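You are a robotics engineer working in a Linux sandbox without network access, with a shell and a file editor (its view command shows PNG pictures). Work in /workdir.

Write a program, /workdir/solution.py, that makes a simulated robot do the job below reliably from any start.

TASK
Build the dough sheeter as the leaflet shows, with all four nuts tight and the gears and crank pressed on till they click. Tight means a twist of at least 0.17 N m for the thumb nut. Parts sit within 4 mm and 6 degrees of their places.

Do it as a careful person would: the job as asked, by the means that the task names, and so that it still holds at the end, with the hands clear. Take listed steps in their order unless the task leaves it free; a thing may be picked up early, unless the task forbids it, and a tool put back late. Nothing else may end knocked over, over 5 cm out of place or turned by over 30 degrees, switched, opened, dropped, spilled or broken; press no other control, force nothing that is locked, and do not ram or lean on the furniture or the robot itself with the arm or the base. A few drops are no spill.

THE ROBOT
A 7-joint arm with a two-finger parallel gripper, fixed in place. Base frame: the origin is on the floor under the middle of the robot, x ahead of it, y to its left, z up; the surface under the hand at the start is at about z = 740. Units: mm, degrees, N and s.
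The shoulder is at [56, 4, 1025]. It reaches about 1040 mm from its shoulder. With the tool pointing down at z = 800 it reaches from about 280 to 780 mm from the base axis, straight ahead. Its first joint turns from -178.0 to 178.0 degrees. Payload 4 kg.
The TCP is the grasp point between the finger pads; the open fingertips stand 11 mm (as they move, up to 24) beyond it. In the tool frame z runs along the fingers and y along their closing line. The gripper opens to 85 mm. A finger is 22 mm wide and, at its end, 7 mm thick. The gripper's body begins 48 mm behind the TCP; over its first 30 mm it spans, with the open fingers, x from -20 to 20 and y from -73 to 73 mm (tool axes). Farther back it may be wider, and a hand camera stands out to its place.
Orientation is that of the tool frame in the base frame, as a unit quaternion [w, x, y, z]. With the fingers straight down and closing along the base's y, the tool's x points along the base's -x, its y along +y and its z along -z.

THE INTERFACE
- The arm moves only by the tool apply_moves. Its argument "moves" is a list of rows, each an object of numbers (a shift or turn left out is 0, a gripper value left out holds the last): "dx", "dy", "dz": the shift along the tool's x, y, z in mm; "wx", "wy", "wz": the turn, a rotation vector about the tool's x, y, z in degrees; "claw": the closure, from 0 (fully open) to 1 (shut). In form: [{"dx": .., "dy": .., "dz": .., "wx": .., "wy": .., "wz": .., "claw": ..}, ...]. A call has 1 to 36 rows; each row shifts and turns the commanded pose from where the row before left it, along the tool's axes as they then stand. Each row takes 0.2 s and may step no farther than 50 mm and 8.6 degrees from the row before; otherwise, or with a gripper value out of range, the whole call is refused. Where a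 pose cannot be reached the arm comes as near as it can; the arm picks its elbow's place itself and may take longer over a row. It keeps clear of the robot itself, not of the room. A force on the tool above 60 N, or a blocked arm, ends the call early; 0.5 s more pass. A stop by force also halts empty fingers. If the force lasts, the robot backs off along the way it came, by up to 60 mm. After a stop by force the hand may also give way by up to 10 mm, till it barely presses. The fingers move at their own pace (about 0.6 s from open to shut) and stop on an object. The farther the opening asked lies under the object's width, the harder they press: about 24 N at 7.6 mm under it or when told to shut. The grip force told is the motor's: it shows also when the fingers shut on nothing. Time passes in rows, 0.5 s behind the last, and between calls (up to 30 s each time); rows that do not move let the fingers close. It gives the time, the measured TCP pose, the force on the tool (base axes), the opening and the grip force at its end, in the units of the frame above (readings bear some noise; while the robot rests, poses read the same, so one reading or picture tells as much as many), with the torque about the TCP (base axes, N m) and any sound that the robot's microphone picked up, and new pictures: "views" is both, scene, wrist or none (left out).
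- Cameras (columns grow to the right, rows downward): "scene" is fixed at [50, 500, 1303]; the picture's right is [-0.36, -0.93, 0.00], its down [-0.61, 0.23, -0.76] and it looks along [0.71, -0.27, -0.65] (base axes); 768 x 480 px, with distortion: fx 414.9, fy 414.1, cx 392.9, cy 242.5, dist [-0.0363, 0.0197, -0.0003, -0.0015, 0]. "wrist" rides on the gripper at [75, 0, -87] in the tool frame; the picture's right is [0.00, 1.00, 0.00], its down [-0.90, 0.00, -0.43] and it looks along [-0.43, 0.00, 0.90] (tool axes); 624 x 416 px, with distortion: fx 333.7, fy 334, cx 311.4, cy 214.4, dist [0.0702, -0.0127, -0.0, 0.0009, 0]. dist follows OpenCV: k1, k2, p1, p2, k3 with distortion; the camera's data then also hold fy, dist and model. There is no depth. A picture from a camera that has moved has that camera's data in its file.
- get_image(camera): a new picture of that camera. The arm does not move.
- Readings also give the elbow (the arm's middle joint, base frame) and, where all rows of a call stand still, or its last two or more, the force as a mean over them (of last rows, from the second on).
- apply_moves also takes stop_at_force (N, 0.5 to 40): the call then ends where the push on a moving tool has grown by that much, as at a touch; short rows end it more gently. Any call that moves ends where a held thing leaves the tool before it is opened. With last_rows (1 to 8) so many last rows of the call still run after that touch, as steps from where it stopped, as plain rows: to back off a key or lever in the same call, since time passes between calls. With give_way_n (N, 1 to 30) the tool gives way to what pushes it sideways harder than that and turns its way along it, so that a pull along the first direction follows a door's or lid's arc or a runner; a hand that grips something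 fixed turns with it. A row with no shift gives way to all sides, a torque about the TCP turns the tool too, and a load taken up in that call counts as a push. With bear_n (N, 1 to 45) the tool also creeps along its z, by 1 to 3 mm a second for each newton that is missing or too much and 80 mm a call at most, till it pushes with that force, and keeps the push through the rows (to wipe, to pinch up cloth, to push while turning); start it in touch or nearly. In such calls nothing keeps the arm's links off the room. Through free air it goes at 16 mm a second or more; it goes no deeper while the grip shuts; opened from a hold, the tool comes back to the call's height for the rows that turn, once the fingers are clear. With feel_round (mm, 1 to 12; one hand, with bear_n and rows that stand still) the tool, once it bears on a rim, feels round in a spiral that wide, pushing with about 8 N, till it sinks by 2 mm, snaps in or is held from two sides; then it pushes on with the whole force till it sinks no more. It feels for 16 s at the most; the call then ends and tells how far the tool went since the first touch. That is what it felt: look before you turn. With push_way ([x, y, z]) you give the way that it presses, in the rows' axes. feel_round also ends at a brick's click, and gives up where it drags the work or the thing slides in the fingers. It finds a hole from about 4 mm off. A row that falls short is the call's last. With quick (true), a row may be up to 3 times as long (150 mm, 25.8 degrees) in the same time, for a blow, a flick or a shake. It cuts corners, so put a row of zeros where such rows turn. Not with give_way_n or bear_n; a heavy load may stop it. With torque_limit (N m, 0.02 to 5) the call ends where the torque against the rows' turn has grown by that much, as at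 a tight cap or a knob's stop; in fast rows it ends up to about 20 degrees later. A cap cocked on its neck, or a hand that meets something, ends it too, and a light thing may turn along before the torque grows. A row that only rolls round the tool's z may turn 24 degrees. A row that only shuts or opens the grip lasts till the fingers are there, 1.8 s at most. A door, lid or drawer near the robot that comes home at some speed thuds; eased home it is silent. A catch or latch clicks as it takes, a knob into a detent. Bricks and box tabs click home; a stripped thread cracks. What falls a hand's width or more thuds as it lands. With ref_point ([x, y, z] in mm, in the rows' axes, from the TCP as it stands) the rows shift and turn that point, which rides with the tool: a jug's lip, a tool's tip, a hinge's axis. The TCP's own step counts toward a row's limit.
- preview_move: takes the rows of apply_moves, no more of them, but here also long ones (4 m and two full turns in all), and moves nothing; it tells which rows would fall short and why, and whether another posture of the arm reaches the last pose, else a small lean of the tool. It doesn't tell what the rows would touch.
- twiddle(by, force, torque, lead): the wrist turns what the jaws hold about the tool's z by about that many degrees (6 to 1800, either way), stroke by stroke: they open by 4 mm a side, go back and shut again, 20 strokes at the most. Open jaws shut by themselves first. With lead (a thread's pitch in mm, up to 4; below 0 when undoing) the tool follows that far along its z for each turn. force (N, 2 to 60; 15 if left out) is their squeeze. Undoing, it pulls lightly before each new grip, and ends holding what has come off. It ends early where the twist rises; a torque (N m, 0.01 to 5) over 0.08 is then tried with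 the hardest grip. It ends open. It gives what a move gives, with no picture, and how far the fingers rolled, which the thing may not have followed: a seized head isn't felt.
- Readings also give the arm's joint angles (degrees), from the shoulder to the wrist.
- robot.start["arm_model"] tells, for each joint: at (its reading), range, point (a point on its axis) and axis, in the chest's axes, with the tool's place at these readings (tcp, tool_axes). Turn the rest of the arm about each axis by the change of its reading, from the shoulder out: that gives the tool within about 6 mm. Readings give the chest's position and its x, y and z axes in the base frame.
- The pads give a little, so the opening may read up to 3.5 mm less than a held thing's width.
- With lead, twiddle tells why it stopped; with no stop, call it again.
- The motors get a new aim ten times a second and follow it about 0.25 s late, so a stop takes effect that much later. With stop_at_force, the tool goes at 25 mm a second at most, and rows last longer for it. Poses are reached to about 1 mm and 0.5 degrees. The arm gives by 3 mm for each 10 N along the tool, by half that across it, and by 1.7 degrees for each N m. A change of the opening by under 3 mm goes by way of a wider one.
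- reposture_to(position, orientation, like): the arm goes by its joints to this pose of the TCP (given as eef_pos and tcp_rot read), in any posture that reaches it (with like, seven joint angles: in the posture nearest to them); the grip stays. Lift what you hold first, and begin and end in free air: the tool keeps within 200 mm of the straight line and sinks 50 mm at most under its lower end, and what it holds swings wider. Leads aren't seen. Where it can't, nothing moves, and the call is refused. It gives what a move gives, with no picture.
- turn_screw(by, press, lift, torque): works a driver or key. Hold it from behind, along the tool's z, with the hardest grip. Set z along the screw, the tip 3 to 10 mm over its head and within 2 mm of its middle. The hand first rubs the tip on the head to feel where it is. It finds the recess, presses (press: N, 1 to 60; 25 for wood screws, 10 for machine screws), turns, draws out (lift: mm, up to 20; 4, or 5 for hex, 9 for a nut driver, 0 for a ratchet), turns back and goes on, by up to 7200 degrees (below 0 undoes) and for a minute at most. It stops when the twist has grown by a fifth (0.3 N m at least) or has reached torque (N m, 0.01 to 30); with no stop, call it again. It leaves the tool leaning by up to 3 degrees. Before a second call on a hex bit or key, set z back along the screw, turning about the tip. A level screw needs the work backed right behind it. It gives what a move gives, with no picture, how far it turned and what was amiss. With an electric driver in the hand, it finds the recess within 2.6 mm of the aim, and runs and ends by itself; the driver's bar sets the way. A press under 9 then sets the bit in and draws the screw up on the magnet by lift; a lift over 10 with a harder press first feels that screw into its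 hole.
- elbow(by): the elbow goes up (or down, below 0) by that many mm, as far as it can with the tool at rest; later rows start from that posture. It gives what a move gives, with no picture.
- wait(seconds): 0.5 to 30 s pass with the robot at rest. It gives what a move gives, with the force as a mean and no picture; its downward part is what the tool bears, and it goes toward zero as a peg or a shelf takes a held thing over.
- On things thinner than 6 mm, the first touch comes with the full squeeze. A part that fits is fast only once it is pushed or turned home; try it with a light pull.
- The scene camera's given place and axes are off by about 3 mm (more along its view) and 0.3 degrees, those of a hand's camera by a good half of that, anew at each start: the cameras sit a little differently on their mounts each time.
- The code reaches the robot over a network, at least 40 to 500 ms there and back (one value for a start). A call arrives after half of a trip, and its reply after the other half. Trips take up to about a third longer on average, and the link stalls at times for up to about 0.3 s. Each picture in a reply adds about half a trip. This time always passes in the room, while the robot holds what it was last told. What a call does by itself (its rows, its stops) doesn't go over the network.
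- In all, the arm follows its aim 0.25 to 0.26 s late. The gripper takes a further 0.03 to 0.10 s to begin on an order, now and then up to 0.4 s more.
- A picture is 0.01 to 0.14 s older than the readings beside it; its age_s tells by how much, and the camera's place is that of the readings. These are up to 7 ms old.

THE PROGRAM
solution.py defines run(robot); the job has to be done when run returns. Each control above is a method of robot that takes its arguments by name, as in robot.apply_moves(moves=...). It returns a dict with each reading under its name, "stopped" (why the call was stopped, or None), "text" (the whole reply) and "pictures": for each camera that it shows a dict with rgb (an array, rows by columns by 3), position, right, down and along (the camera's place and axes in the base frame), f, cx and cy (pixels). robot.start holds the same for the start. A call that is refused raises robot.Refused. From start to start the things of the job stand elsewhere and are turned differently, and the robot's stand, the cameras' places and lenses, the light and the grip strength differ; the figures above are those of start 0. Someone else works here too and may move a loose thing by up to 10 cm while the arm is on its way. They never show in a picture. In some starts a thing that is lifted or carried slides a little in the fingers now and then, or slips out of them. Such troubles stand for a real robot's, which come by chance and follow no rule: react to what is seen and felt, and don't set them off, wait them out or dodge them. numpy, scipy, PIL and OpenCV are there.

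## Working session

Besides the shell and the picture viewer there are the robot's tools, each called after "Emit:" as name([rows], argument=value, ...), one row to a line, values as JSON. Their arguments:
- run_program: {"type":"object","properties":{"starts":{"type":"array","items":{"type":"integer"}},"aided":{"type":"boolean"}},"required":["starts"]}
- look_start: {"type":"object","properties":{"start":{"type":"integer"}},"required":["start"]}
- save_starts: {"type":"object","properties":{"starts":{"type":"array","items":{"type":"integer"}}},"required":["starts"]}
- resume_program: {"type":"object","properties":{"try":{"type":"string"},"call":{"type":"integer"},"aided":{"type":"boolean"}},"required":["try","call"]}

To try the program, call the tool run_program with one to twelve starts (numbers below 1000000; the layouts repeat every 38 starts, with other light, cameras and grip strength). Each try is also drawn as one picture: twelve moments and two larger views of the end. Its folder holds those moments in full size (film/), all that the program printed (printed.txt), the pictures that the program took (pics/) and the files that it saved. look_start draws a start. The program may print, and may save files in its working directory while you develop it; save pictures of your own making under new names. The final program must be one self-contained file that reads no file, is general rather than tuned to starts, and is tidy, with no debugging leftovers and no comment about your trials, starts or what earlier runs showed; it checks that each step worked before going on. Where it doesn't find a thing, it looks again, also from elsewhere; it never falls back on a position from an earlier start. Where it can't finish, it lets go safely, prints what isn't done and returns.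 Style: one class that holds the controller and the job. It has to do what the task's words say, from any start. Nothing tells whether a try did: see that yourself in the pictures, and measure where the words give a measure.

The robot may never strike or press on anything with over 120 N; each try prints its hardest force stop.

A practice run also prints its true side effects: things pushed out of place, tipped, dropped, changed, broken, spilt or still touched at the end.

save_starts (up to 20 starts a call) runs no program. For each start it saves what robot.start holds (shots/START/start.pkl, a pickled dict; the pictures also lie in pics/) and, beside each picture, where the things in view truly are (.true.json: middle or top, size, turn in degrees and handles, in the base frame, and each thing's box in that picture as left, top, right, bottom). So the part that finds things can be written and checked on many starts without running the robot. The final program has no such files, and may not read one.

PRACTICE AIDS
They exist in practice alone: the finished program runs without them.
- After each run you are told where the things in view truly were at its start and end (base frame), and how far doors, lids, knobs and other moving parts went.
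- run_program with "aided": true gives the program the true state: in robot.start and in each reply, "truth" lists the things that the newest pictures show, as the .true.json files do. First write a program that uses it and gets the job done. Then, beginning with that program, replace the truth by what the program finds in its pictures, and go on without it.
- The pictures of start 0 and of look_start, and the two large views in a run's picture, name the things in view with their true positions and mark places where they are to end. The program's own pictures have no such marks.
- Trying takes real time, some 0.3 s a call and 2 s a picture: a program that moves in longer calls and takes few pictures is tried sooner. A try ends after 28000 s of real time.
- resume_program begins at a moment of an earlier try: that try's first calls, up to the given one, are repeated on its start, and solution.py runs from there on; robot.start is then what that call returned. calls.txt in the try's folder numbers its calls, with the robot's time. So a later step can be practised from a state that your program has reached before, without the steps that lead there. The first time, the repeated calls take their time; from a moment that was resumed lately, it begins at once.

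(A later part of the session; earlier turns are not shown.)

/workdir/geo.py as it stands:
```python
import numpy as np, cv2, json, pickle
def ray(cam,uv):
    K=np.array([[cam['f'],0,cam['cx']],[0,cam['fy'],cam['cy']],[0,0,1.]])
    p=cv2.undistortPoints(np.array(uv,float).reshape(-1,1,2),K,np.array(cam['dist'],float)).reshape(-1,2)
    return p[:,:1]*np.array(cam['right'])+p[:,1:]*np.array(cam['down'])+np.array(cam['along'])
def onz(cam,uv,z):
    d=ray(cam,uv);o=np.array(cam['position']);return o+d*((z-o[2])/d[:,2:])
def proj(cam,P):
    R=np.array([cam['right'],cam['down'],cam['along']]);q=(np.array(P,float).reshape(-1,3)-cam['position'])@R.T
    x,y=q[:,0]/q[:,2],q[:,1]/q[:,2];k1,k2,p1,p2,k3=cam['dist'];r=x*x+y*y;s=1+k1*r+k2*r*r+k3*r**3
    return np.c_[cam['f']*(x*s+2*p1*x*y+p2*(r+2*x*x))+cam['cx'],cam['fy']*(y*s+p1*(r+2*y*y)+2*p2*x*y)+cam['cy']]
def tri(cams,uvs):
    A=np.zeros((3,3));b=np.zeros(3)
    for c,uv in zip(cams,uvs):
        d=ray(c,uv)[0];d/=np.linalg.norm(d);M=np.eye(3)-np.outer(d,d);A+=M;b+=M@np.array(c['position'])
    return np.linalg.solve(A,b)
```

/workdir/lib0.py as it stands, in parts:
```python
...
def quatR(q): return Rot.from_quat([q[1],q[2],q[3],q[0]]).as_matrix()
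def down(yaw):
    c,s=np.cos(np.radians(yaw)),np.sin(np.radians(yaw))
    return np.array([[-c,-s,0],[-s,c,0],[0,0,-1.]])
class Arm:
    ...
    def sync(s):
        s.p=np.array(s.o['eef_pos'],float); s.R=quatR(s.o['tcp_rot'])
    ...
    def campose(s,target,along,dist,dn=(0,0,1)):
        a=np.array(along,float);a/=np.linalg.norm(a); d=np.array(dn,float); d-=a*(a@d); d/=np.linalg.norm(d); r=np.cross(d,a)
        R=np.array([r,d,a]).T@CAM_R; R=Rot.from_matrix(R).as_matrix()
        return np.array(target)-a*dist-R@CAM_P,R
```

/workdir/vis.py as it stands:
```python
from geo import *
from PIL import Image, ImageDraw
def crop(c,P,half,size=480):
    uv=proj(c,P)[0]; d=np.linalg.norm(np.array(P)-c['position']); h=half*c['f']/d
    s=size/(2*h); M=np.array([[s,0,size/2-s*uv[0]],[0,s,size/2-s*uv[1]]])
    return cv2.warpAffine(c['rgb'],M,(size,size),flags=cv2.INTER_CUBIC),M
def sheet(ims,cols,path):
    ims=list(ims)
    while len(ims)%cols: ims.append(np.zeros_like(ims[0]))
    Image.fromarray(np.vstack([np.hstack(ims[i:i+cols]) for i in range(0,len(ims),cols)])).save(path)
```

View /workdir/tmp/a.png

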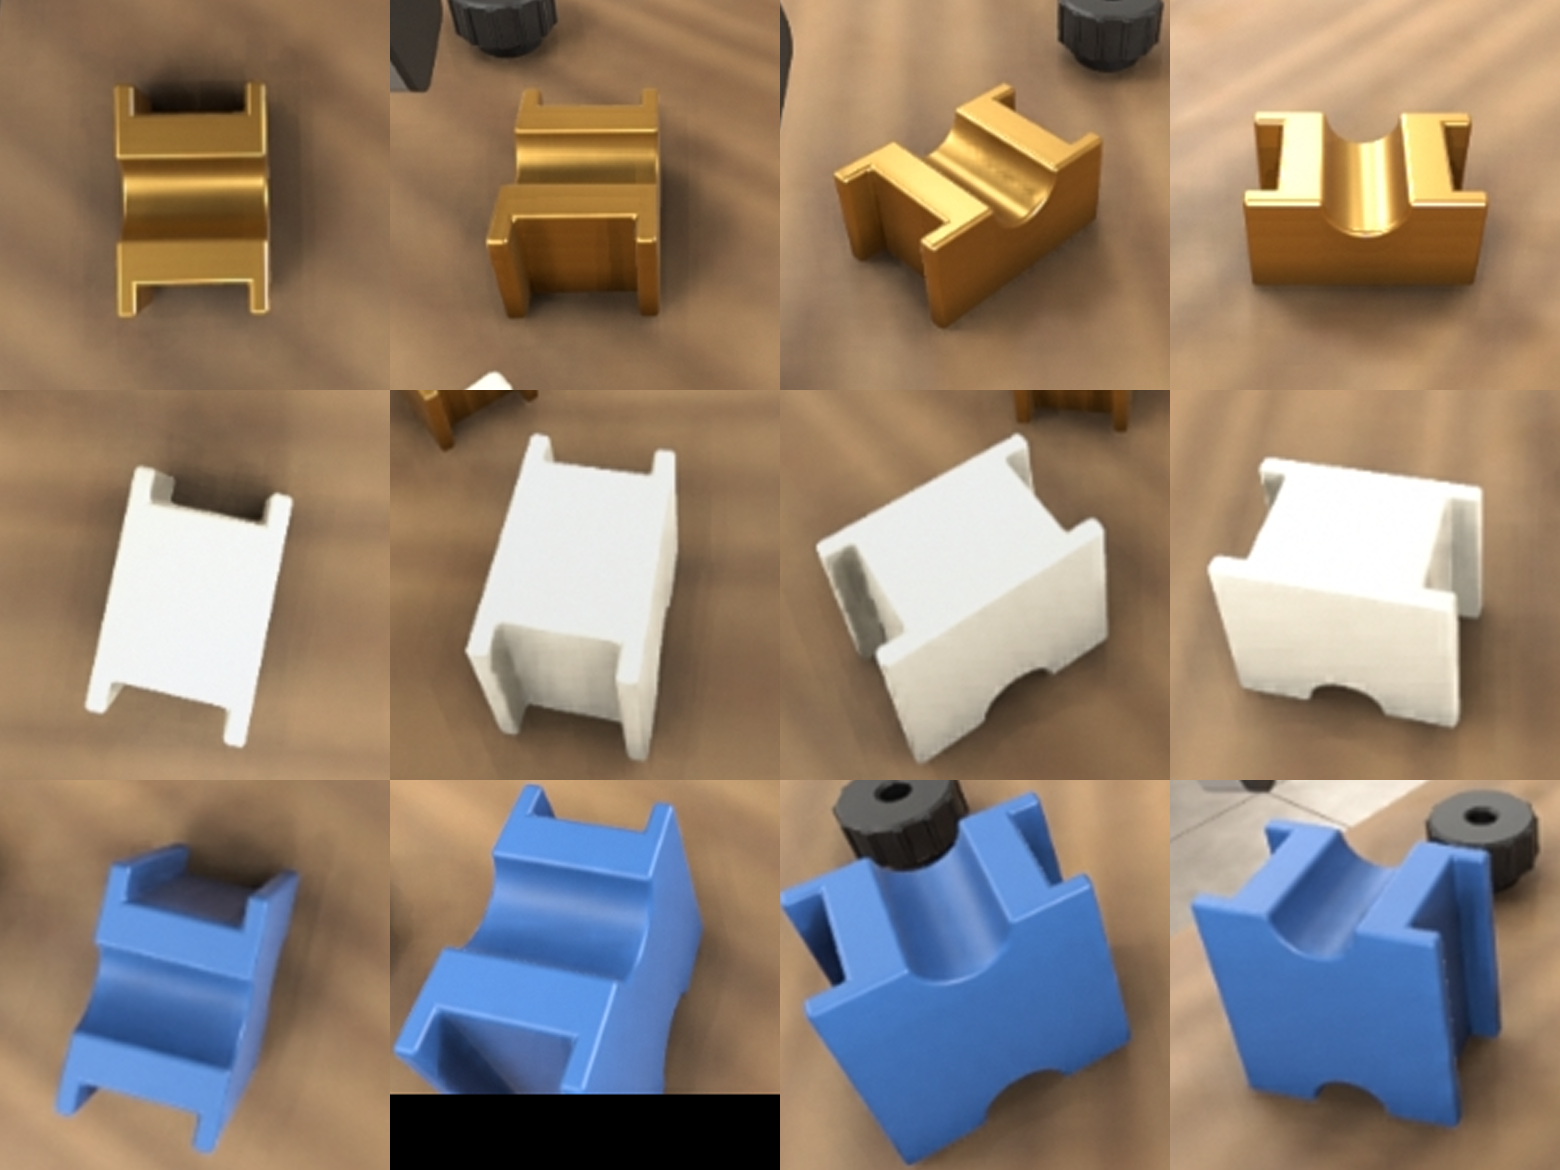

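```bash
cd /workdir; cat > kin.py <<'E'
class Kin:
    def __init__(s,start):
        m=start['arm_model']; A=np.array(start['chest axes'],float).T; c=np.array(start['chest position'],float)
        s.at=np.array(m['at']); s.lim=np.array(m['range'])[:,1]
        s.pt=np.array(m['point'])@A.T+c; ax=np.array(m['axis'])@A.T; s.ax=ax/np.linalg.norm(ax,axis=1)[:,None]
        s.p0=A@np.array(m['tcp'])+c; s.R0=Rot.from_matrix(A@np.array(m['tool_axes']).T).as_matrix()
        s.K=np.array([[[0,-z,y],[z,0,-x],[-y,x,0]] for x,y,z in s.ax]); s.K2=s.K@s.K
    def fk(s,q):
        a=np.radians(q-s.at); E=np.eye(3)+np.sin(a)[:,None,None]*s.K+(1-np.cos(a))[:,None,None]*s.K2
        R=np.eye(3); t=np.zeros(3); P=np.empty((7,3)); A=np.empty((7,3))
        for i in range(7):
            P[i]=R@s.pt[i]+t; A[i]=R@s.ax[i]; R=R@E[i]; t=P[i]-R@s.pt[i]
        return R@s.p0+t,R@s.R0,P,A
    def ik(s,p,R,q,fix=2,n=30):
        q=np.array(q,float); free=[i for i in range(7) if i!=fix]
        for _ in range(n):
            pc,Rc,P,A=s.fk(q); e=np.r_[p-pc,300*cv2.Rodrigues(R@Rc.T)[0].ravel()]
            if e@e<0.01: return q
            J=np.r_[np.cross(A,pc-P).T,300*A.T][:,free]
            d=np.degrees(J.T@np.linalg.solve(J@J.T+25*np.eye(6),e)); q[free]+=d*min(1,25/np.abs(d).max())
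        return None
E
cat lib0.py kin.py > tmp/t.py; cat >> tmp/t.py <<'E'
st=pickle.load(open('shots/8/start.pkl','rb')); k=Kin(st)
print(k.fk(np.array([0.8, 51.7, 39.9, 76.1, -41.9, 57.5, -133.5]))[:2],quatR([0.084, 0.002, 0.997, 0.002]))
print(k.fk(np.zeros(7)))
for s in (0,1,2,13,20):
    st=pickle.load(open(f'shots/{s}/start.pkl','rb')); kk=Kin(st); print(s,kk.fk(np.array([0.8, 51.7, 39.9, 76.1, -41.9, 57.5, -133.5]))[0],st['joint angles'],kk.lim)
t=time.time()
for z in (750,800,900,1000,1100):
  for r in (200,250,300,400,500,600,700,750,800,850):
    q=k.ik(np.array([r,0,z]),down(180),[0,30,0,90,0,60,0]); print(z,r,None if q is None else q.round())
print(time.time()-t)
E
python3 tmp/t.py
```

```text
(array([ 654.14129311, -188.78384223,  836.95101863]), array([[-0.98601509,  0.00497815,  0.16658169],
       [ 0.00557547,  0.99997959,  0.0031183 ],
       [-0.16656276,  0.00400346, -0.98602273]])) [[-0.98589513  0.00364809  0.16732446]
 [ 0.00431937  0.99998402  0.00364809]
 [-0.16730848  0.00431937 -0.98589513]]
(array([5.99662153e+01, 1.23166617e+00, 2.06930695e+03]), array([[-9.99999954e-01,  3.02207404e-04, -6.51770570e-06],
       [-3.02206453e-04, -9.99999944e-01, -1.45471254e-04],
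       [-6.56166782e-06, -1.45469278e-04,  9.99999989e-01]]), array([[ 5.99000000e+01, -7.60000000e-02,  8.96300000e+02],
       [ 5.98889516e+01, -5.48431606e+00,  1.02470000e+03],
       [ 5.98903600e+01, -1.18233824e+01,  1.23503404e+03],
       [ 5.99523880e+01, -5.41293395e+00,  1.44546537e+03],
       [ 5.99854368e+01,  9.50219687e-01,  1.65386992e+03],
       [ 5.99805557e+01,  1.14819931e+00,  1.75980684e+03],
       [ 5.99665857e+01,  1.29493731e+00,  1.92720693e+03]]), array([[ 0.00000000e+00,  0.00000000e+00,  1.00000000e+00],
       [-3.70055447e-04,  9.99999932e-01,  0.00000000e+00],
       [-9.77780696e-05,  2.61838307e-05, -9.99999995e-01],
       [-3.27296821e-04,  9.99999946e-01,  3.90029842e-05],
       [-5.11173225e-06, -1.20435501e-05, -1.00000000e+00],
       [-3.62227161e-04,  9.99999932e-01,  6.37374902e-05],
       [ 6.60771313e-06,  1.45261257e-04, -9.99999989e-01]]))
0 [ 654.47182952 -188.80047473  837.16640537] [-137.1, -39.8, -77.5, 91.6, -39.0, 96.7, -122.2] [175. 126. 175. 145. 175. 117. 175.]
1 [ 654.206915   -188.72575104  836.98938067] [19.8, 29.4, 44.7, 81.4, -20.7, 77.5, -154.4] [175. 126. 175. 145. 175. 117. 175.]
2 [ 654.08945471 -188.71153811  837.2264621 ] [-0.5, 13.1, 24.0, 88.9, -5.4, 79.1, -155.0] [175. 126. 175. 145. 175. 117. 175.]
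13 [ 654.02875832 -189.01171961  837.01295426] [-1.2, 16.5, -34.2, 88.2, 9.4, 78.1, 146.1] [175. 126. 175. 145. 175. 117. 175.]
20 [ 654.35527208 -188.62170672  837.12584843] [-1.5, 24.2, 41.6, 78.3, -15.9, 83.4, -137.6] [175. 126. 175. 145. 175. 117. 175.]
750 200 [ -1.  41.   0. 165.   0. -25.   1.]
750 250 [ -0.  35.   0. 154.   0.  -9.   0.]
750 300 [ -0.  34.   0. 145.  -0.   1.   1.]
750 400 [ -0.  37.   0. 127.  -0.  16.   0.]
750 500 [ -0.  43.   0. 108.  -0.  29.   0.]
750 600 [-0. 51.  0. 86. -0. 43.  0.]
750 700 [-0. 62.  0. 59. -0. 59.  0.]
750 750 [-0. 70.  0. 40. -0. 70.  0.]
750 800 None
750 850 None
800 200 [ -1.  18.   0. 160.  -0.   1.   1.]
800 250 [ -0.  20.   0. 152.  -0.   9.   0.]
800 300 [ -0.  22.   0. 143.  -0.  15.   0.]
800 400 [ -0.  29.   0. 125.  -0.  26.   0.]
800 500 [ -0.  37.   0. 106.  -0.  37.   0.]
800 600 [-0. 46.  0. 85. -0. 49.  0.]
800 700 [-0. 58.  0. 58. -0. 64.  0.]
800 750 [-0. 67.  0. 38. -0. 75.  0.]
800 800 None
800 850 None
900 200 [ -1. -10.   0. 147.  -0.  43.   1.]
900 250 [ -0.  -2.   0. 141.  -0.  41.   0.]
900 300 [ -0.   4.   0. 134.  -0.  42.   0.]
900 400 [ -0.  16.   0. 118.  -0.  46.   0.]
900 500 [ -0.  27.   0. 100.  -0.  53.   0.]
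900 600 [-0. 38.  0. 79. -0. 63.  0.]
900 700 [-0. 53.  0. 51. -0. 77.  0.]
900 750 [-0. 63.  0. 28. -0. 89.  0.]
900 800 None
900 850 None
1000 200 [ -1. -22.   0. 131.  -0.  70.   1.]
1000 250 [ -0. -14.   0. 127.  -0.  67.   0.]
1000 300 [ -0.  -6.   0. 121.  -0.  65.   0.]
1000 400 [ -0.   7.   0. 107.  -0.  65.   0.]
1000 500 [-0. 20.  0. 90. -0. 70.  0.]
1000 600 [-0. 34.  0. 69. -0. 78.  0.]
1000 700 [-0. 51.  0. 36. -0. 94.  0.]
1000 750 None
1000 800 None
1000 850 None
1100 200 [ -1. -24.   0. 114.   0.  90.   1.]
1100 250 [ -0. -17.   0. 110.   0.  87.   0.]
1100 300 [ -0. -10.   0. 105.  -0.  85.   0.]
1100 400 [-0.  4.  0. 93. -0. 84.  0.]
1100 500 [-0. 17.  0. 76. -0. 87.  0.]
1100 600 [-0. 33.  0. 52. -0. 96.  0.]
1100 700 None
1100 750 None
1100 800 None
1100 850 None
0.2767457962036133
```

```bash
cd /workdir; cat > lib1.py <<'E'
class Arm2(Arm):
    def __init__(s,robot):
        super().__init__(robot); s.k=Kin(robot.start); s.log=[]
    def q(s): return np.array(s.o['joint angles'])
    def margin(s,q):
        return min((s.k.lim-np.abs(q)).min(),(q[3]-15))
    def posture(s,p,R,q7=None):
        w=p-309*R[:,2]; az=np.degrees(np.arctan2(w[1],w[0]-60)); best=None
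        for q3 in (0,-25,25,-50,50):
            for sg in (1,):
                q=np.array([az+q3*0.5,35,q3,90,0,55,0.])
                R0=s.k.fk(q)[1]; q[6]=np.degrees(np.arctan2((R0.T@R)[1,0],(R0.T@R)[0,0]))*-1
                q=s.k.ik(p,R,q)
                if q is None: continue
                q=(q+180)%360-180; m=s.margin(q); c=abs(q3)*0.1+max(0,25-m)
                if m>2 and (best is None or c<best[0]): best=(c,q)
        return None if best is None else best[1]
    def go(s,p,R=None,**kw):
        o=super().go(p,R,**kw)
        if np.linalg.norm(np.array(o['eef_pos'])-s.p)>4 or o['stopped']: print('RESYNC',o['text']); s.sync()
        return o
    def fly(s,p,R,up=1000):
        p=np.array(p,float)
        if s.posture(p,R) is None: print('unreachable',p); return False
        if s.p[2]<up: s.go([s.p[0],s.p[1],up])
        h=np.array([p[0],p[1],max(up,p[2])]); q=s.posture(h,R)
        if q is None: print('unreachable high',p); return False
        x,y,z,w=Rot.from_matrix(R).as_quat()
        t=time.time(); t0=s.o['time']; q0=s.q()
        s.o=s.r.reposture_to(position=[float(v) for v in h],orientation=[float(v) for v in(w,x,y,z)],like=[float(v) for v in q])
        print('repost',q.round(),s.q().round(),'dq',np.abs(q-q0).max().round(),'dt',round(s.o['time']-t0,1),'real',round(time.time()-t,1),(np.array(s.o['eef_pos'])-h).round(1))
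        s.p=h; s.R=R.copy(); return True
    def view(s,t,az,pitch,dist,up=1000):
        c,n=np.cos(np.radians(az)),np.sin(np.radians(az));cp,sp=np.cos(np.radians(pitch)),np.sin(np.radians(pitch))
        p,R=s.campose(t,(c*cp,n*cp,-sp),dist,dn=(c*sp,n*sp,cp))
        if not s.fly(p,R,up): return
        t0=time.time();o=s.go(p,R,views='wrist',still=2); print('real',round(time.time()-t0,1))
        s.log.append((t,o['pictures']['wrist']))
E
cat lib0.py kin.py lib1.py > solution.py; cat >> solution.py <<'E'
def run(robot):
    a=Arm2(robot); v=a.view
    v((359,494,748),230,90,135);v((359,494,748),300,35,115,880)
    v((503,327,748),230,90,145);v((503,327,748),230,60,135)
    v((529,247,860),230,90,145);v((529,247,800),284,45,190)
    v((397,49,800),175,90,260);v((397,49,800),265,55,260);v((397,49,800),175,55,260)
    for t in ((239,-102,765),(309,-235,765),(360,-138,760)):
        v(t,160,90,165)
    v((496,-290,766),180,90,230); v((496,-190,766),180,90,160); v((496,-385,766),180,90,160); v((496,-290,766),180,45,230)
    v((337,-353,785),138,90,210); v((337,-353,785),138+90,50,210)
    pickle.dump(a.log,open('log.pkl','wb'))
    a.fly((450,100,1000),down(180))
    for d in ([.2,0,0],[-.2,0,0],[0,.2,0],[0,-.2,0],[0,0,.2],[0,0,-.2]):
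        l=[]
        for i in range(12):
            t=time.time();o=robot.apply_moves(moves=[dict(dx=d[0],dy=d[1],dz=d[2])]); l.append(o['eef_pos'])
        print(d,l,round(time.time()-t,2))
E
```

```text
(no output)
```

Emit:
run_program(starts=[8], aided=true)

```text
start 8: the program ran to its end; ended at 166 s after 116 calls; force stops 0; side effects: none; picture: runs/006_start8/film.png
truly, at the start (base frame, mm): sheeter base middle [397.0, 49.0, 821.0], turned -95.0 degrees; slotted cheek middle [567.0, 114.0, 800.0], turned -83.0 degrees; cap bar middle [700.0, 275.0, 748.0], turned 9.0 degrees; low bronze bearing middle [319.0, 433.0, 750.0], turned 126.0 degrees; gap block middle [510.0, 524.0, 761.0], turned -131.0 degrees; top bearing middle [255.0, 397.0, 757.0], turned 79.0 degrees; slotted cheek middle [529.0, 247.0, 800.0], turned -76.0 degrees; cap bar middle [503.0, 327.0, 748.0], turned -94.0 degrees; low bronze bearing middle [378.0, 247.0, 750.0], turned -175.0 degrees; gap block middle [254.0, 237.0, 761.0], turned 110.0 degrees; top bearing middle [514.0, 436.0, 757.0], turned -113.0 degrees; white roller middle [460.0, -288.0, 766.0], turned -180.0 degrees; steel roller middle [532.0, -295.0, 766.0], turned 180.0 degrees; feed bridge middle [337.0, -353.0, 785.0], turned -42.0 degrees; thumb nut middle [652.0, 382.0, 748.0], turned 105.0 degrees; thumb nut middle [359.0, 494.0, 748.0], turned 5.0 degrees
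truly, at the end (base frame, mm): sheeter base middle [397.0, 49.0, 821.0], turned -95.0 degrees; slotted cheek middle [567.0, 110.0, 800.0], turned -75.0 degrees; cap bar middle [700.0, 275.0, 748.0], turned 9.0 degrees; low bronze bearing middle [319.0, 433.0, 750.0], turned 126.0 degrees; gap block middle [510.0, 524.0, 761.0], turned -131.0 degrees; top bearing middle [255.0, 397.0, 757.0], turned 79.0 degrees; slotted cheek middle [544.0, 185.0, 749.0], turned 163.0 degrees; cap bar middle [503.0, 327.0, 748.0], turned -94.0 degrees; low bronze bearing middle [378.0, 247.0, 750.0], turned -175.0 degrees; gap block middle [254.0, 237.0, 761.0], turned 110.0 degrees; top bearing middle [514.0, 436.0, 757.0], turned -113.0 degrees; white roller middle [460.0, -288.0, 766.0], turned -180.0 degrees; steel roller middle [532.0, -295.0, 766.0], turned 180.0 degrees; feed bridge middle [337.0, -353.0, 785.0], turned -42.0 degrees; thumb nut middle [652.0, 382.0, 748.0], turned 105.0 degrees; thumb nut middle [359.0, 494.0, 748.0], turned 5.0 degrees
, 16.8, -7.8, 131.1, -28.7, 8.5, 42.5]
real 3.1
go [ 314.5 -332.7 1000. ] err [-2.76 -0.99  0.2 ] [-0.12 -0.01 -0.09] F [0.0, -0.1, -0.9] w 85.2 t 96.0 q [-52.6, 2.6, 5.8, 119.2, -12.8, 34.2, 25.3]
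repost [-37.  21.   0.  91.  15.  70.  79.] [-37.  21.   0.  91.  16.  70.  79.] dq 54.0 dt 4.2 real 3.6 [-0.1 -0.6 -0.5]
go [ 364.1 -322.9  880.5] err [-1.93 -0.63 -0.19] [-0.13 -0.15 -0.06] F [0.2, 0.1, 0.2] w 85.2 t 101.8 q [-36.2, 29.6, 1.2, 102.4, 18.2, 50.5, 73.3]
real 3.5
go [ 364.1 -322.9 1000. ] err [-2.13  1.87  0.3 ] [-0.12 -0.13  0.09] F [-0.1, -0.3, -0.6] w 85.2 t 103.1 q [-36.9, 20.7, -0.2, 91.4, 15.5, 69.7, 79.2]
repost [ 14.  15.   0.  97.  -0.  67. -14.] [ 13.  16.  -2.  97.   1.  68. -15.] dq 93.0 dt 5.6 real 3.8 [0.1 0.3 0.3]
[0.2, 0, 0] [[450.2, 100.2, 1000.3], [450.2, 100.2, 1000.3], [450.2, 100.2, 1000.3], [450.2, 100.2, 1000.3], [450.9, 100.7, 1000.4], [451.9, 99.9, 1000.1], [451.8, 100.0, 1000.1], [451.8, 100.0, 1000.1], [452.4, 99.0, 1000.2], [451.5, 99.9, 999.9], [451.6, 100.0, 999.0], [452.5, 99.7, 999.5]] 0.73
[-0.2, 0, 0] [[452.2, 99.9, 999.7], [452.3, 99.9, 999.6], [452.3, 99.9, 999.6], [452.3, 99.9, 999.6], [451.5, 99.1, 999.6], [451.8, 100.8, 999.7], [451.0, 100.0, 999.6], [451.0, 100.0, 999.6], [450.4, 101.0, 1000.9], [450.4, 100.9, 1000.8], [450.4, 100.8, 999.6], [450.9, 100.0, 999.7]] 0.71
[0, 0.2, 0] [[450.9, 100.1, 999.6], [450.9, 100.1, 999.7], [450.9, 100.1, 999.7], [450.1, 99.5, 999.7], [450.1, 99.6, 999.7], [450.1, 99.5, 999.6], [450.1, 99.5, 999.7], [451.0, 98.8, 999.6], [449.8, 98.0, 999.5], [449.8, 98.1, 999.5], [449.8, 98.1, 999.5], [450.6, 97.1, 999.4]] 0.64
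[0, -0.2, 0] [[450.0, 98.3, 1000.7], [450.0, 98.2, 1000.5], [450.0, 98.2, 1000.5], [450.0, 97.8, 999.4], [450.0, 97.9, 999.4], [449.2, 98.9, 999.7], [450.0, 99.4, 999.5], [450.2, 99.4, 1000.4], [450.2, 99.4, 1000.4], [450.2, 99.4, 1000.3], [450.8, 100.1, 999.4], [450.1, 100.8, 999.4]] 0.63
[0, 0, 0.2] [[451.0, 99.9, 999.6], [450.9, 100.0, 999.5], [450.9, 100.0, 999.6], [450.9, 100.0, 999.6], [450.9, 100.0, 999.6], [450.8, 100.1, 998.5], [449.3, 100.4, 998.6], [450.0, 100.7, 998.3], [450.0, 100.6, 998.4], [450.0, 100.6, 998.4], [449.4, 100.1, 997.6], [450.1, 99.2, 997.6]] 0.78
[0, 0, -0.2] [[450.1, 99.3, 997.4], [450.1, 99.3, 997.5], [450.1, 99.3, 997.5], [449.3, 100.4, 998.6], [449.4, 100.4, 998.6], [450.3, 100.0, 999.3], [450.1, 100.2, 999.5], [450.1, 100.2, 999.5], [450.1, 100.2, 999.4], [450.1, 100.2, 999.5], [450.1, 100.2, 999.5], [450.1, 100.2, 999.5]] 0.74
```

```bash
cd /workdir; grep -v '^go' runs/006_start8/printed.txt | cut -c1-330 | head -70
```

```text
repost [ 62.  19.   0.  98.   8.  38. -17.] [ 62.  19.  -1.  98.   9.  38. -18.] dq 138.0 dt 7.8 real 6.7 [-0.2 -0.1 -0.1]
real 4.2
repost [69. 58.  0. 50. 22. 92. 47.] [69. 58. -2. 50. 24. 92. 47.] dq 74.0 dt 4.5 real 3.4 [-0.1 -0.2 -0.2]
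real 3.5
repost [ 31.  16.   0. 102. -13.  38.  28.] [ 31.  16.   1. 102. -14.  38.  29.] dq 69.0 dt 4.2 real 3.7 [ 0.2 -0.7 -0.5]
real 4.2
repost [37. 37.  0. 63.  1. 85. 13.] [36. 37.  0. 63.  1. 85. 14.] dq 47.0 dt 3.2 real 2.3 [ 0.4  0.1 -0.3]
real 3.0
repost [ 18.  15.   0. 104. -20.  41.  45.] [ 16.  15.  -3. 104. -19.  40.  44.] dq 44.0 dt 3.8 real 2.9 [ 0.4  0.3 -0.2]
real 3.4
repost [41. 40.  0. 60. 17. 89. 61.] [41. 40.  0. 61. 17. 88. 61.] dq 48.0 dt 3.3 real 2.6 [ 0.4 -0.3 -0.1]
real 3.4
repost [ 20. -12.   0. 132.  17.  38. -36.] [ 21. -12.   1. 132.  18.  38. -37.] dq 97.0 dt 5.7 real 3.7 [-0.2  0.2  0.1]
real 3.0
repost [ 25.  13.   0. 101.   9.  71.  57.] [ 21.  13.  -4. 101.  10.  71.  56.] dq 93.0 dt 5.5 real 4.3 [ 0.1 -0.5  0. ]
real 3.3
repost [ 5. 22.  0. 89. -2. 79. -9.] [ 5. 22.  1. 89. -2. 79. -9.] dq 67.0 dt 4.1 real 3.4 [0.4 0.4 0.1]
real 3.4
unreachable [210.50329472 -91.6280475  819.21028753]
unreachable [ 280.50329472 -224.6280475   819.21028753]
unreachable [ 331.50329472 -127.6280475   814.21028753]
repost [-47.  17.   0. 101. -26.  47.  62.] [-46.  17.   1. 102. -27.  47.  63.] dq 71.0 dt 4.3 real 3.9 [-0.3 -0.1 -0.6]
real 3.2
repost [-35.   9.   0. 112. -23.  40.  50.] [-36.   9.  -1. 112. -22.  40.  50.] dq 13.0 dt 1.6 real 1.5 [-0.1  0.2  0.5]
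real 3.5
repost [-55.  26.   0.  88. -26.  54.  68.] [-55.  26.   0.  87. -26.  54.  68.] dq 25.0 dt 2.1 real 1.8 [-0.6  0.2  0.2]
real 3.2
unreachable high [ 558.85099333 -290.          871.73781206]
repost [-58.   3.   0. 119. -12.  34.  24.] [-56.   3.   2. 119. -12.  34.  25.] dq 43.0 dt 3.0 real 1.8 [-0.1 -0.2 -0.6]
real 3.1
repost [-37.  21.   0.  91.  15.  70.  79.] [-37.  21.   0.  91.  16.  70.  79.] dq 54.0 dt 4.2 real 3.6 [-0.1 -0.6 -0.5]
real 3.5
repost [ 14.  15.   0.  97.  -0.  67. -14.] [ 13.  16.  -2.  97.   1.  68. -15.] dq 93.0 dt 5.6 real 3.8 [0.1 0.3 0.3]
[0.2, 0, 0] [[450.2, 100.2, 1000.3], [450.2, 100.2, 1000.3], [450.2, 100.2, 1000.3], [450.2, 100.2, 1000.3], [450.9, 100.7, 1000.4], [451.9, 99.9, 1000.1], [451.8, 100.0, 1000.1], [451.8, 100.0, 1000.1], [452.4, 99.0, 1000.2], [451.5, 99.9, 999.9], [451.6, 100.0, 999.0], [452.5, 99.7, 999.5]] 0.73
[-0.2, 0, 0] [[452.2, 99.9, 999.7], [452.3, 99.9, 999.6], [452.3, 99.9, 999.6], [452.3, 99.9, 999.6], [451.5, 99.1, 999.6], [451.8, 100.8, 999.7], [451.0, 100.0, 999.6], [451.0, 100.0, 999.6], [450.4, 101.0, 1000.9], [450.4, 100.9, 1000.8], [450.4, 100.8, 999.6], [450.9, 100.0, 999.7]] 0.71
[0, 0.2, 0] [[450.9, 100.1, 999.6], [450.9, 100.1, 999.7], [450.9, 100.1, 999.7], [450.1, 99.5, 999.7], [450.1, 99.6, 999.7], [450.1, 99.5, 999.6], [450.1, 99.5, 999.7], [451.0, 98.8, 999.6], [449.8, 98.0, 999.5], [449.8, 98.1, 999.5], [449.8, 98.1, 999.5], [450.6, 97.1, 999.4]] 0.64
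[0, -0.2, 0] [[450.0, 98.3, 1000.7], [450.0, 98.2, 1000.5], [450.0, 98.2, 1000.5], [450.0, 97.8, 999.4], [450.0, 97.9, 999.4], [449.2, 98.9, 999.7], [450.0, 99.4, 999.5], [450.2, 99.4, 1000.4], [450.2, 99.4, 1000.4], [450.2, 99.4, 1000.3], [450.8, 100.1, 999.4], [450.1, 100.8, 999.4]] 0.63
[0, 0, 0.2] [[451.0, 99.9, 999.6], [450.9, 100.0, 999.5], [450.9, 100.0, 999.6], [450.9, 100.0, 999.6], [450.9, 100.0, 999.6], [450.8, 100.1, 998.5], [449.3, 100.4, 998.6], [450.0, 100.7, 998.3], [450.0, 100.6, 998.4], [450.0, 100.6, 998.4], [449.4, 100.1, 997.6], [450.1, 99.2, 997.6]] 0.78
[0, 0, -0.2] [[450.1, 99.3, 997.4], [450.1, 99.3, 997.5], [450.1, 99.3, 997.5], [449.3, 100.4, 998.6], [449.4, 100.4, 998.6], [450.3, 100.0, 999.3], [450.1, 100.2, 999.5], [450.1, 100.2, 999.5], [450.1, 100.2, 999.4], [450.1, 100.2, 999.5], [450.1, 100.2, 999.5], [450.1, 100.2, 999.5]] 0.74
```

```bash
cd /workdir; python3 - <<'E'
from vis import *
L=pickle.load(open('runs/006_start8/log.pkl','rb'))
H=[20,20,50,50,55,85]
sheet([crop(c,t,h,500)[0] for (t,c),h in zip(L,H)],3,'tmp/a.png')
sheet([c['rgb'] for t,c in L[6:]],2,'tmp/b.png')
E
```

```text
(no output)
```

View /workdir/tmp/a.png

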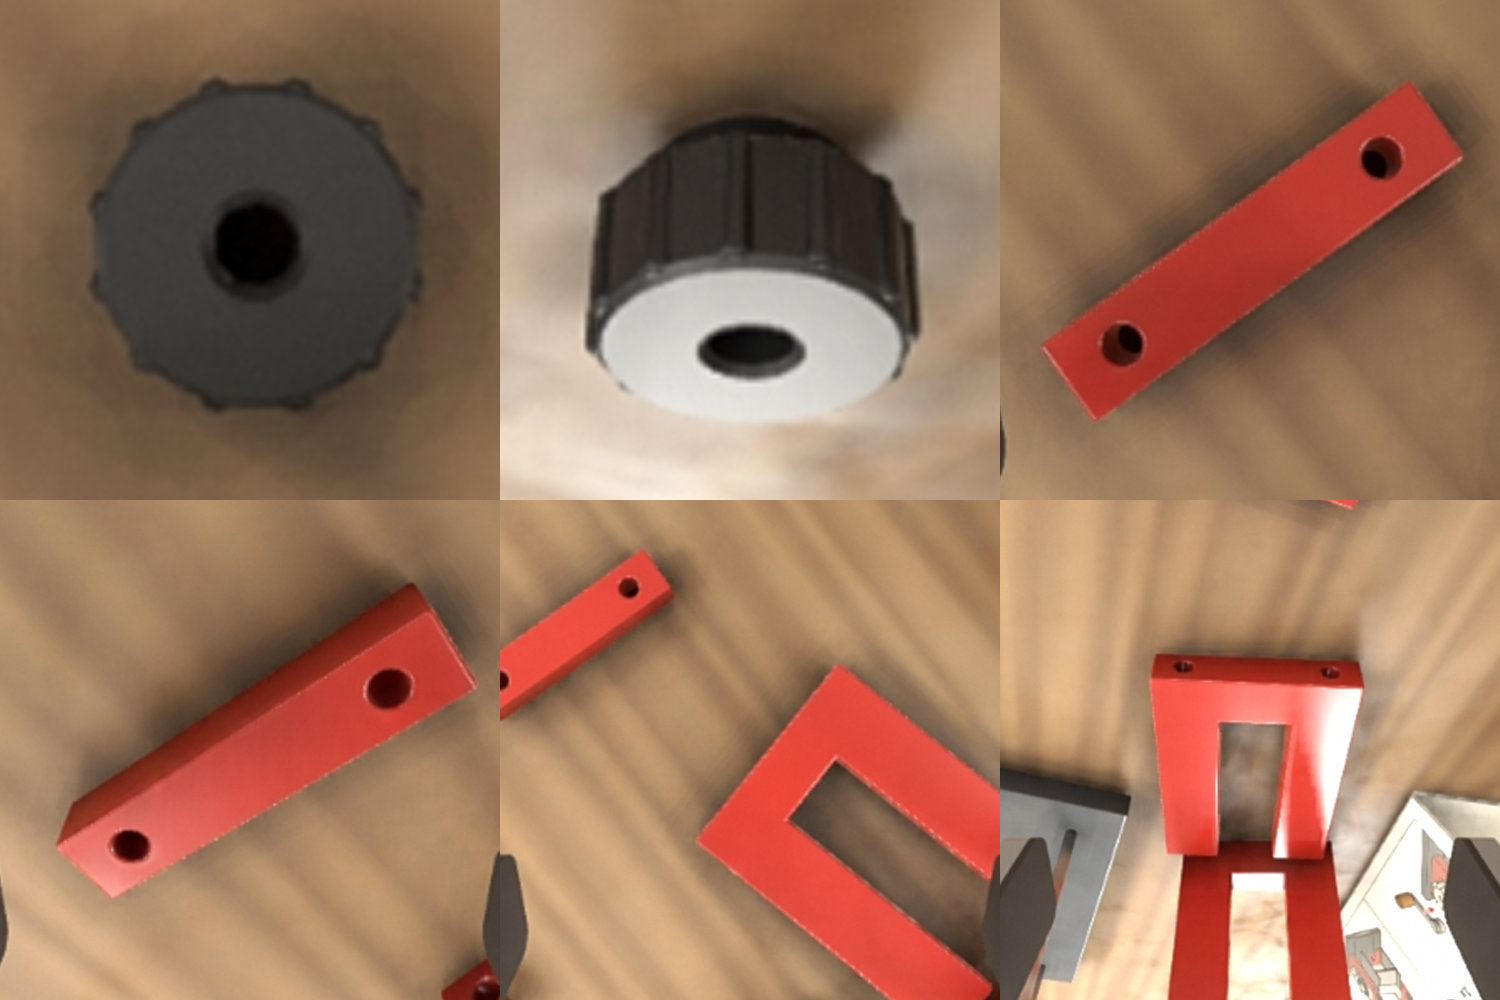

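View /workdir/tmp/b.png

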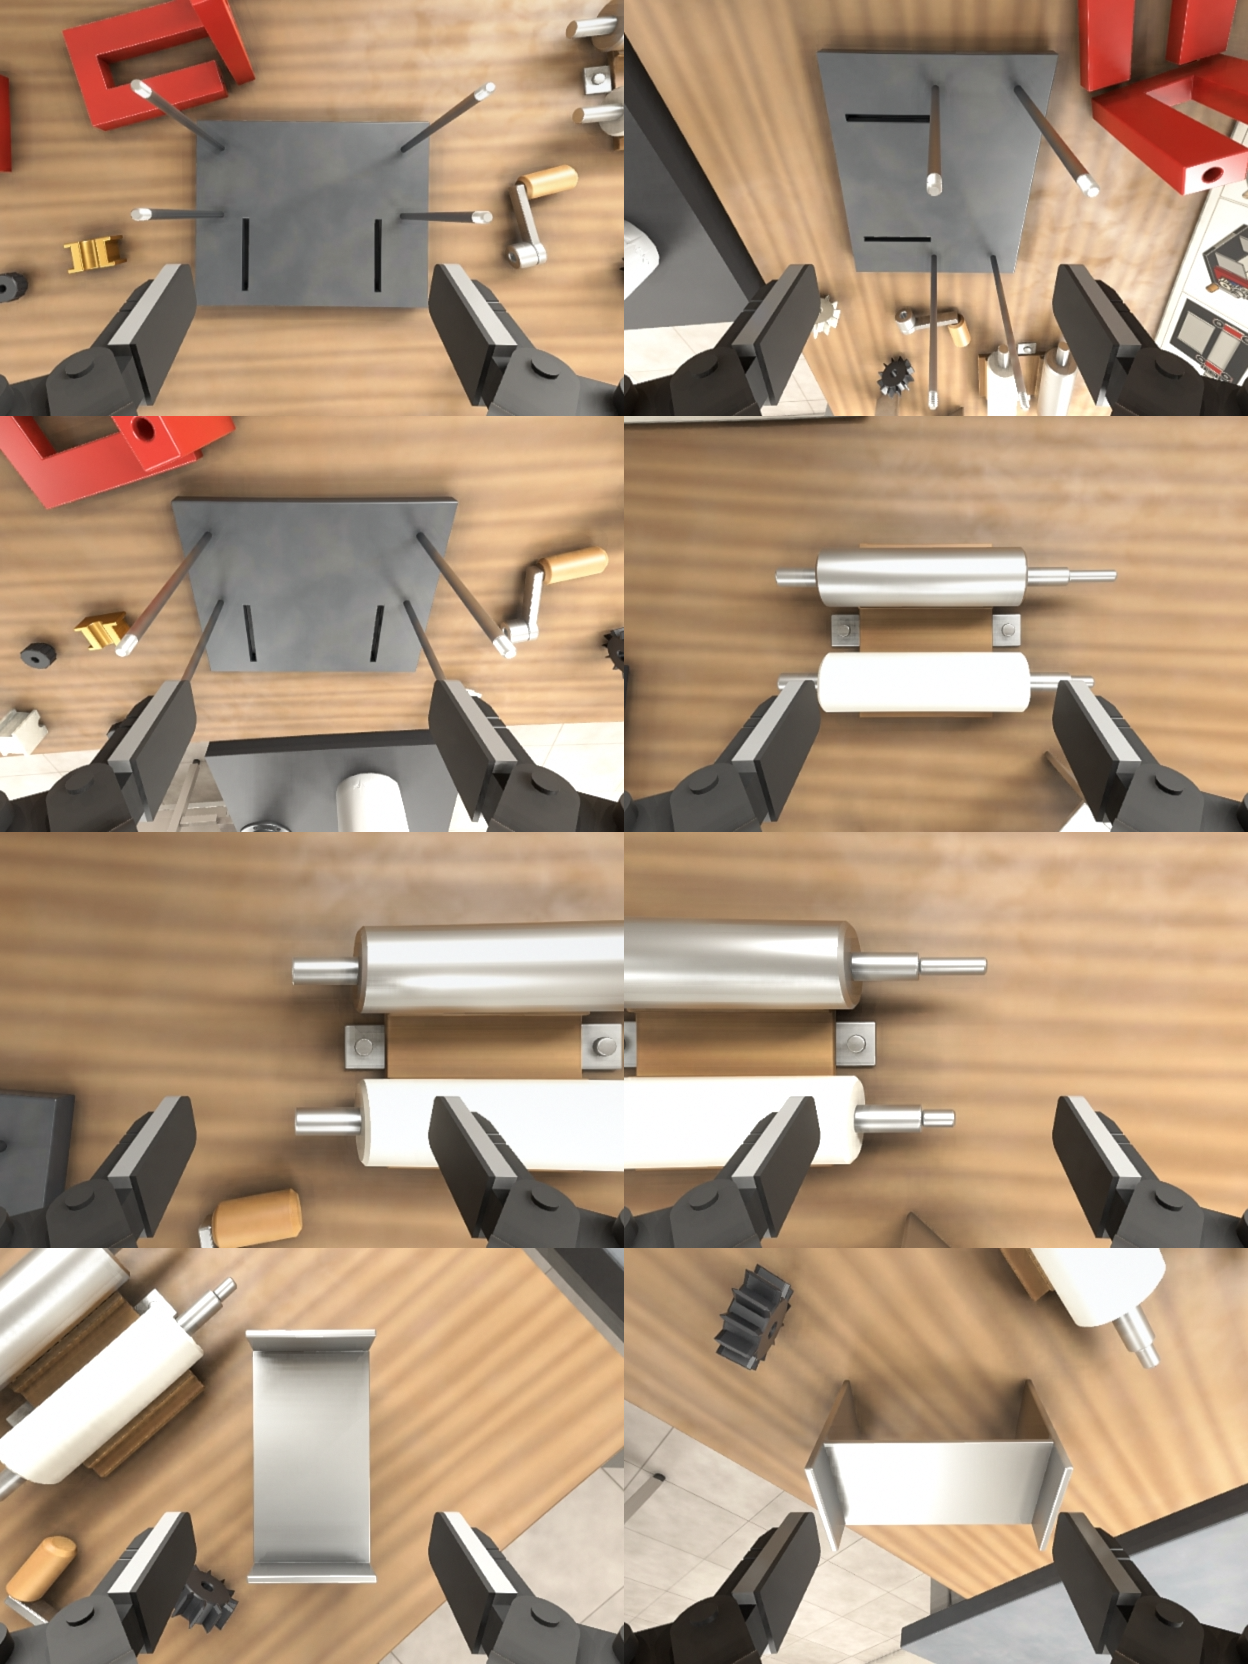

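```bash
cd /workdir; cat lib0.py kin.py lib1.py > solution.py; cat >> solution.py <<'E'
def run(robot):
    a=Arm2(robot); v=a.view
    for t in ((239,-102,765),(309,-235,765),(360,-138,760)):
        for az,p in ((-90,90),(-90,45),(-60,40),(-120,40)):
            v(t,az,p,160 if p==90 else 135,1000)
    sc=robot.start['pictures']['scene']
    t=sc['position']+sc['along']*330
    hand=[]
    R0=np.array([np.cross(sc['right'],sc['down']),sc['right'],sc['down']]).T
    for ang,cl in ((0,0),(0,.5),(0,.7),(0,1),(90,1),(180,0)):
        R=R0@Rot.from_euler('z',ang,degrees=True).as_matrix(); R=Rot.from_matrix(R).as_matrix()
        if a.fly(t+sc['down']*100,R,1000):
            o=a.go(a.p,claw=cl,still=4,views='both'); hand.append((o['eef_pos'],o['tcp_rot'],o['gripper_width'],o['pictures']))
    pickle.dump((a.log,hand),open('log.pkl','wb'))
E
```

```text
(no output)
```

Emit:
run_program(starts=[8])

```text
start 8: the program ran to its end; ended at 73 s after 24 calls; force stops 0; side effects: sh base is still touched; picture: runs/007_start8/film.png
truly, at the start (base frame, mm): sheeter base middle [397.0, 49.0, 821.0], turned -95.0 degrees; slotted cheek middle [567.0, 114.0, 800.0], turned -83.0 degrees; cap bar middle [700.0, 275.0, 748.0], turned 9.0 degrees; low bronze bearing middle [319.0, 433.0, 750.0], turned 126.0 degrees; gap block middle [510.0, 524.0, 761.0], turned -131.0 degrees; top bearing middle [255.0, 397.0, 757.0], turned 79.0 degrees; slotted cheek middle [529.0, 247.0, 800.0], turned -76.0 degrees; cap bar middle [503.0, 327.0, 748.0], turned -94.0 degrees; low bronze bearing middle [378.0, 247.0, 750.0], turned -175.0 degrees; gap block middle [254.0, 237.0, 761.0], turned 110.0 degrees; top bearing middle [514.0, 436.0, 757.0], turned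 -113.0 degrees; white roller middle [460.0, -288.0, 766.0], turned -180.0 degrees; steel roller middle [532.0, -295.0, 766.0], turned 180.0 degrees; feed bridge middle [337.0, -353.0, 785.0], turned -42.0 degrees; thumb nut middle [652.0, 382.0, 748.0], turned 105.0 degrees; thumb nut middle [359.0, 494.0, 748.0], turned 5.0 degrees
truly, at the end (base frame, mm): sheeter base middle [397.0, 49.0, 821.0], turned -95.0 degrees; slotted cheek middle [567.0, 114.0, 800.0], turned -83.0 degrees; cap bar middle [700.0, 275.0, 748.0], turned 9.0 degrees; low bronze bearing middle [319.0, 433.0, 750.0], turned 126.0 degrees; gap block middle [510.0, 524.0, 761.0], turned -131.0 degrees; top bearing middle [255.0, 397.0, 757.0], turned 79.0 degrees; slotted cheek middle [529.0, 247.0, 800.0], turned -76.0 degrees; cap bar middle [503.0, 327.0, 748.0], turned -94.0 degrees; low bronze bearing middle [378.0, 247.0, 750.0], turned -175.0 degrees; gap block middle [254.0, 237.0, 761.0], turned 110.0 degrees; top bearing middle [514.0, 436.0, 757.0], turned -113.0 degrees; white roller middle [460.0, -288.0, 766.0], turned -180.0 degrees; steel roller middle [532.0, -295.0, 766.0], turned 180.0 degrees; feed bridge middle [266.0, -406.0, 785.0], turned -42.0 degrees; thumb nut middle [652.0, 382.0, 748.0], turned 105.0 degrees; thumb nut middle [359.0, 494.0, 748.0], turned 5.0 degrees
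  -265.3 1000. ] err [-1.5   0.23 -0.9 ] [-0.23  0.1  -0.06] F [0.0, 0.2, -0.9] w 85.2 t 39.9 q [-59.4, 25.3, -1.9, 88.3, -12.4, 88.0, 150.3]
repost [-29.   1.   0. 118.  22.  53. 107.] [-34.   2.  -5. 118.  22.  53. 107.] dq 43.0 dt 3.0 real 2.6 [-0.2  0.2  0. ]
go [ 309.  -239.3  803.6] err [-0.3   1.82  0.74] [ 0.25  0.21 -0.2 ] F [-0.3, 0.4, 0.1] w 85.2 t 45.0 q [-15.1, 28.1, 17.7, 136.4, 50.8, 11.1, 70.5]
real 4.2
unreachable [ 309.47336911 -235.81989935  803.79279984]
go [ 309.  -239.3 1000. ] err [ 1.   -1.98  2.3 ] [-0.01 -0.01 -0.08] F [0.1, -0.3, 0.1] w 85.2 t 46.7 q [-31.6, 1.4, -2.4, 117.4, 21.3, 53.4, 107.4]
repost [-22.   9.   0. 111.  27.  66.  69.] [-24.   9.  -3. 111.  27.  66.  69.] dq 38.0 dt 2.7 real 1.9 [-0.1  0.3 -0.4]
go [ 308.5 -235.8  803.8] err [-1.23 -0.18  0.81] [ 0.06  0.16 -0.08] F [-0.1, -0.1, -0.5] w 85.2 t 51.4 q [-16.6, 32.3, 7.3, 127.1, 42.4, 31.3, 44.3]
real 4.4
go [ 308.5 -235.8 1000. ] err [ 0.57  0.42 -0.9 ] [ 0.09 -0.08  0.06] F [0.5, 0.1, 0.1] w 85.2 t 53.0 q [-22.0, 8.9, 0.0, 111.5, 26.7, 65.6, 69.5]
repost [-45.  20.   0.  97. -18.  82. 141.] [-47.  20.  -2.  97. -17.  82. 140.] dq 71.0 dt 4.4 real 3.9 [-0.3  0.3  0.4]
go [ 360.  -168.3  809.2] err [ 1.    0.33 -1.41] [ 0.04  0.02 -0.08] F [-0.7, 0.0, -0.8] w 85.2 t 59.4 q [-47.1, 38.4, -2.6, 110.0, -20.8, 51.9, 150.5]
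real 4.2
go [ 360.  -168.3 1000. ] err [ 2.2  -0.27  1.1 ] [-0.13 -0.12 -0.19] F [0.5, -0.7, -0.3] w 85.2 t 61.1 q [-45.8, 20.0, -0.8, 96.3, -17.6, 82.4, 140.0]
repost [ -8.   4.   0. 115.  22.  60.  86.] [-14.   4.  -7. 115.  23.  61.  85.] dq 54.0 dt 3.5 real 3.5 [ 0.1  0.2 -0.1]
go [ 360.  -142.3  798.6] err [ 0.2  -1.68 -0.56] [-0.17  0.12 -0.27] F [-0.5, -0.3, 0.4] w 85.2 t 66.6 q [-4.0, 29.9, 5.0, 132.8, 50.3, 22.3, 50.3]
real 4.0
unreachable [ 360.47336911 -138.81989935  798.79279984]
go [ 360.  -142.3 1000. ] err [0.5  0.02 1.5 ] [ 0.01 -0.19 -0.13] F [0.0, 0.9, -0.3] w 85.2 t 68.3 q [-15.8, 4.0, -8.8, 114.8, 23.2, 60.6, 85.6]
repost [ -5.  12.   0. 107.  23.  73.  55.] [ -6.  12.  -2. 107.  23.  73.  55.] dq 30.0 dt 2.3 real 2.2 [-0.4 -0.4  0.4]
go [ 359.5 -138.8  798.8] err [-1.03 -1.58 -1.29] [-0.03  0.08 -0.12] F [1.1, 1.4, 1.1] w 85.2 t 72.6 q [-1.7, 35.2, 4.2, 122.0, 32.8, 38.5, 36.7]
real 3.7
unreachable [ 479.701  553.85  1141.6  ]
unreachable [ 479.701  553.85  1141.6  ]
unreachable [ 479.701  553.85  1141.6  ]
unreachable [ 479.701  553.85  1141.6  ]
unreachable [ 479.701  553.85  1141.6  ]
unreachable [ 479.701  553.85  1141.6  ]
```

```bash
cd /workdir; grep -v '^go' runs/007_start8/printed.txt | grep -v '^re'| cut -c1-230 | head -20;  python3 - <<'E'
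from vis import *
L,hand=pickle.load(open('runs/007_start8/log.pkl','rb'))
print(len(L),len(hand))
sheet([crop(c,t,55 if t[2]==760 else 36,390)[0][::-1,::-1] for (t,c) in L],4,'tmp/a.png')
if hand: sheet([h[3]['scene']['rgb'][:,190:590] for h in hand],3,'tmp/b.png')
E
```

```text
unreachable [ 239.         -106.32415088  803.56266785]
unreachable [ 239.47336911 -102.81989935  803.79279984]
unreachable [ 309.47336911 -235.81989935  803.79279984]
unreachable [ 360.47336911 -138.81989935  798.79279984]
unreachable [ 479.701  553.85  1141.6  ]
unreachable [ 479.701  553.85  1141.6  ]
unreachable [ 479.701  553.85  1141.6  ]
unreachable [ 479.701  553.85  1141.6  ]
unreachable [ 479.701  553.85  1141.6  ]
unreachable [ 479.701  553.85  1141.6  ]
8 0
```

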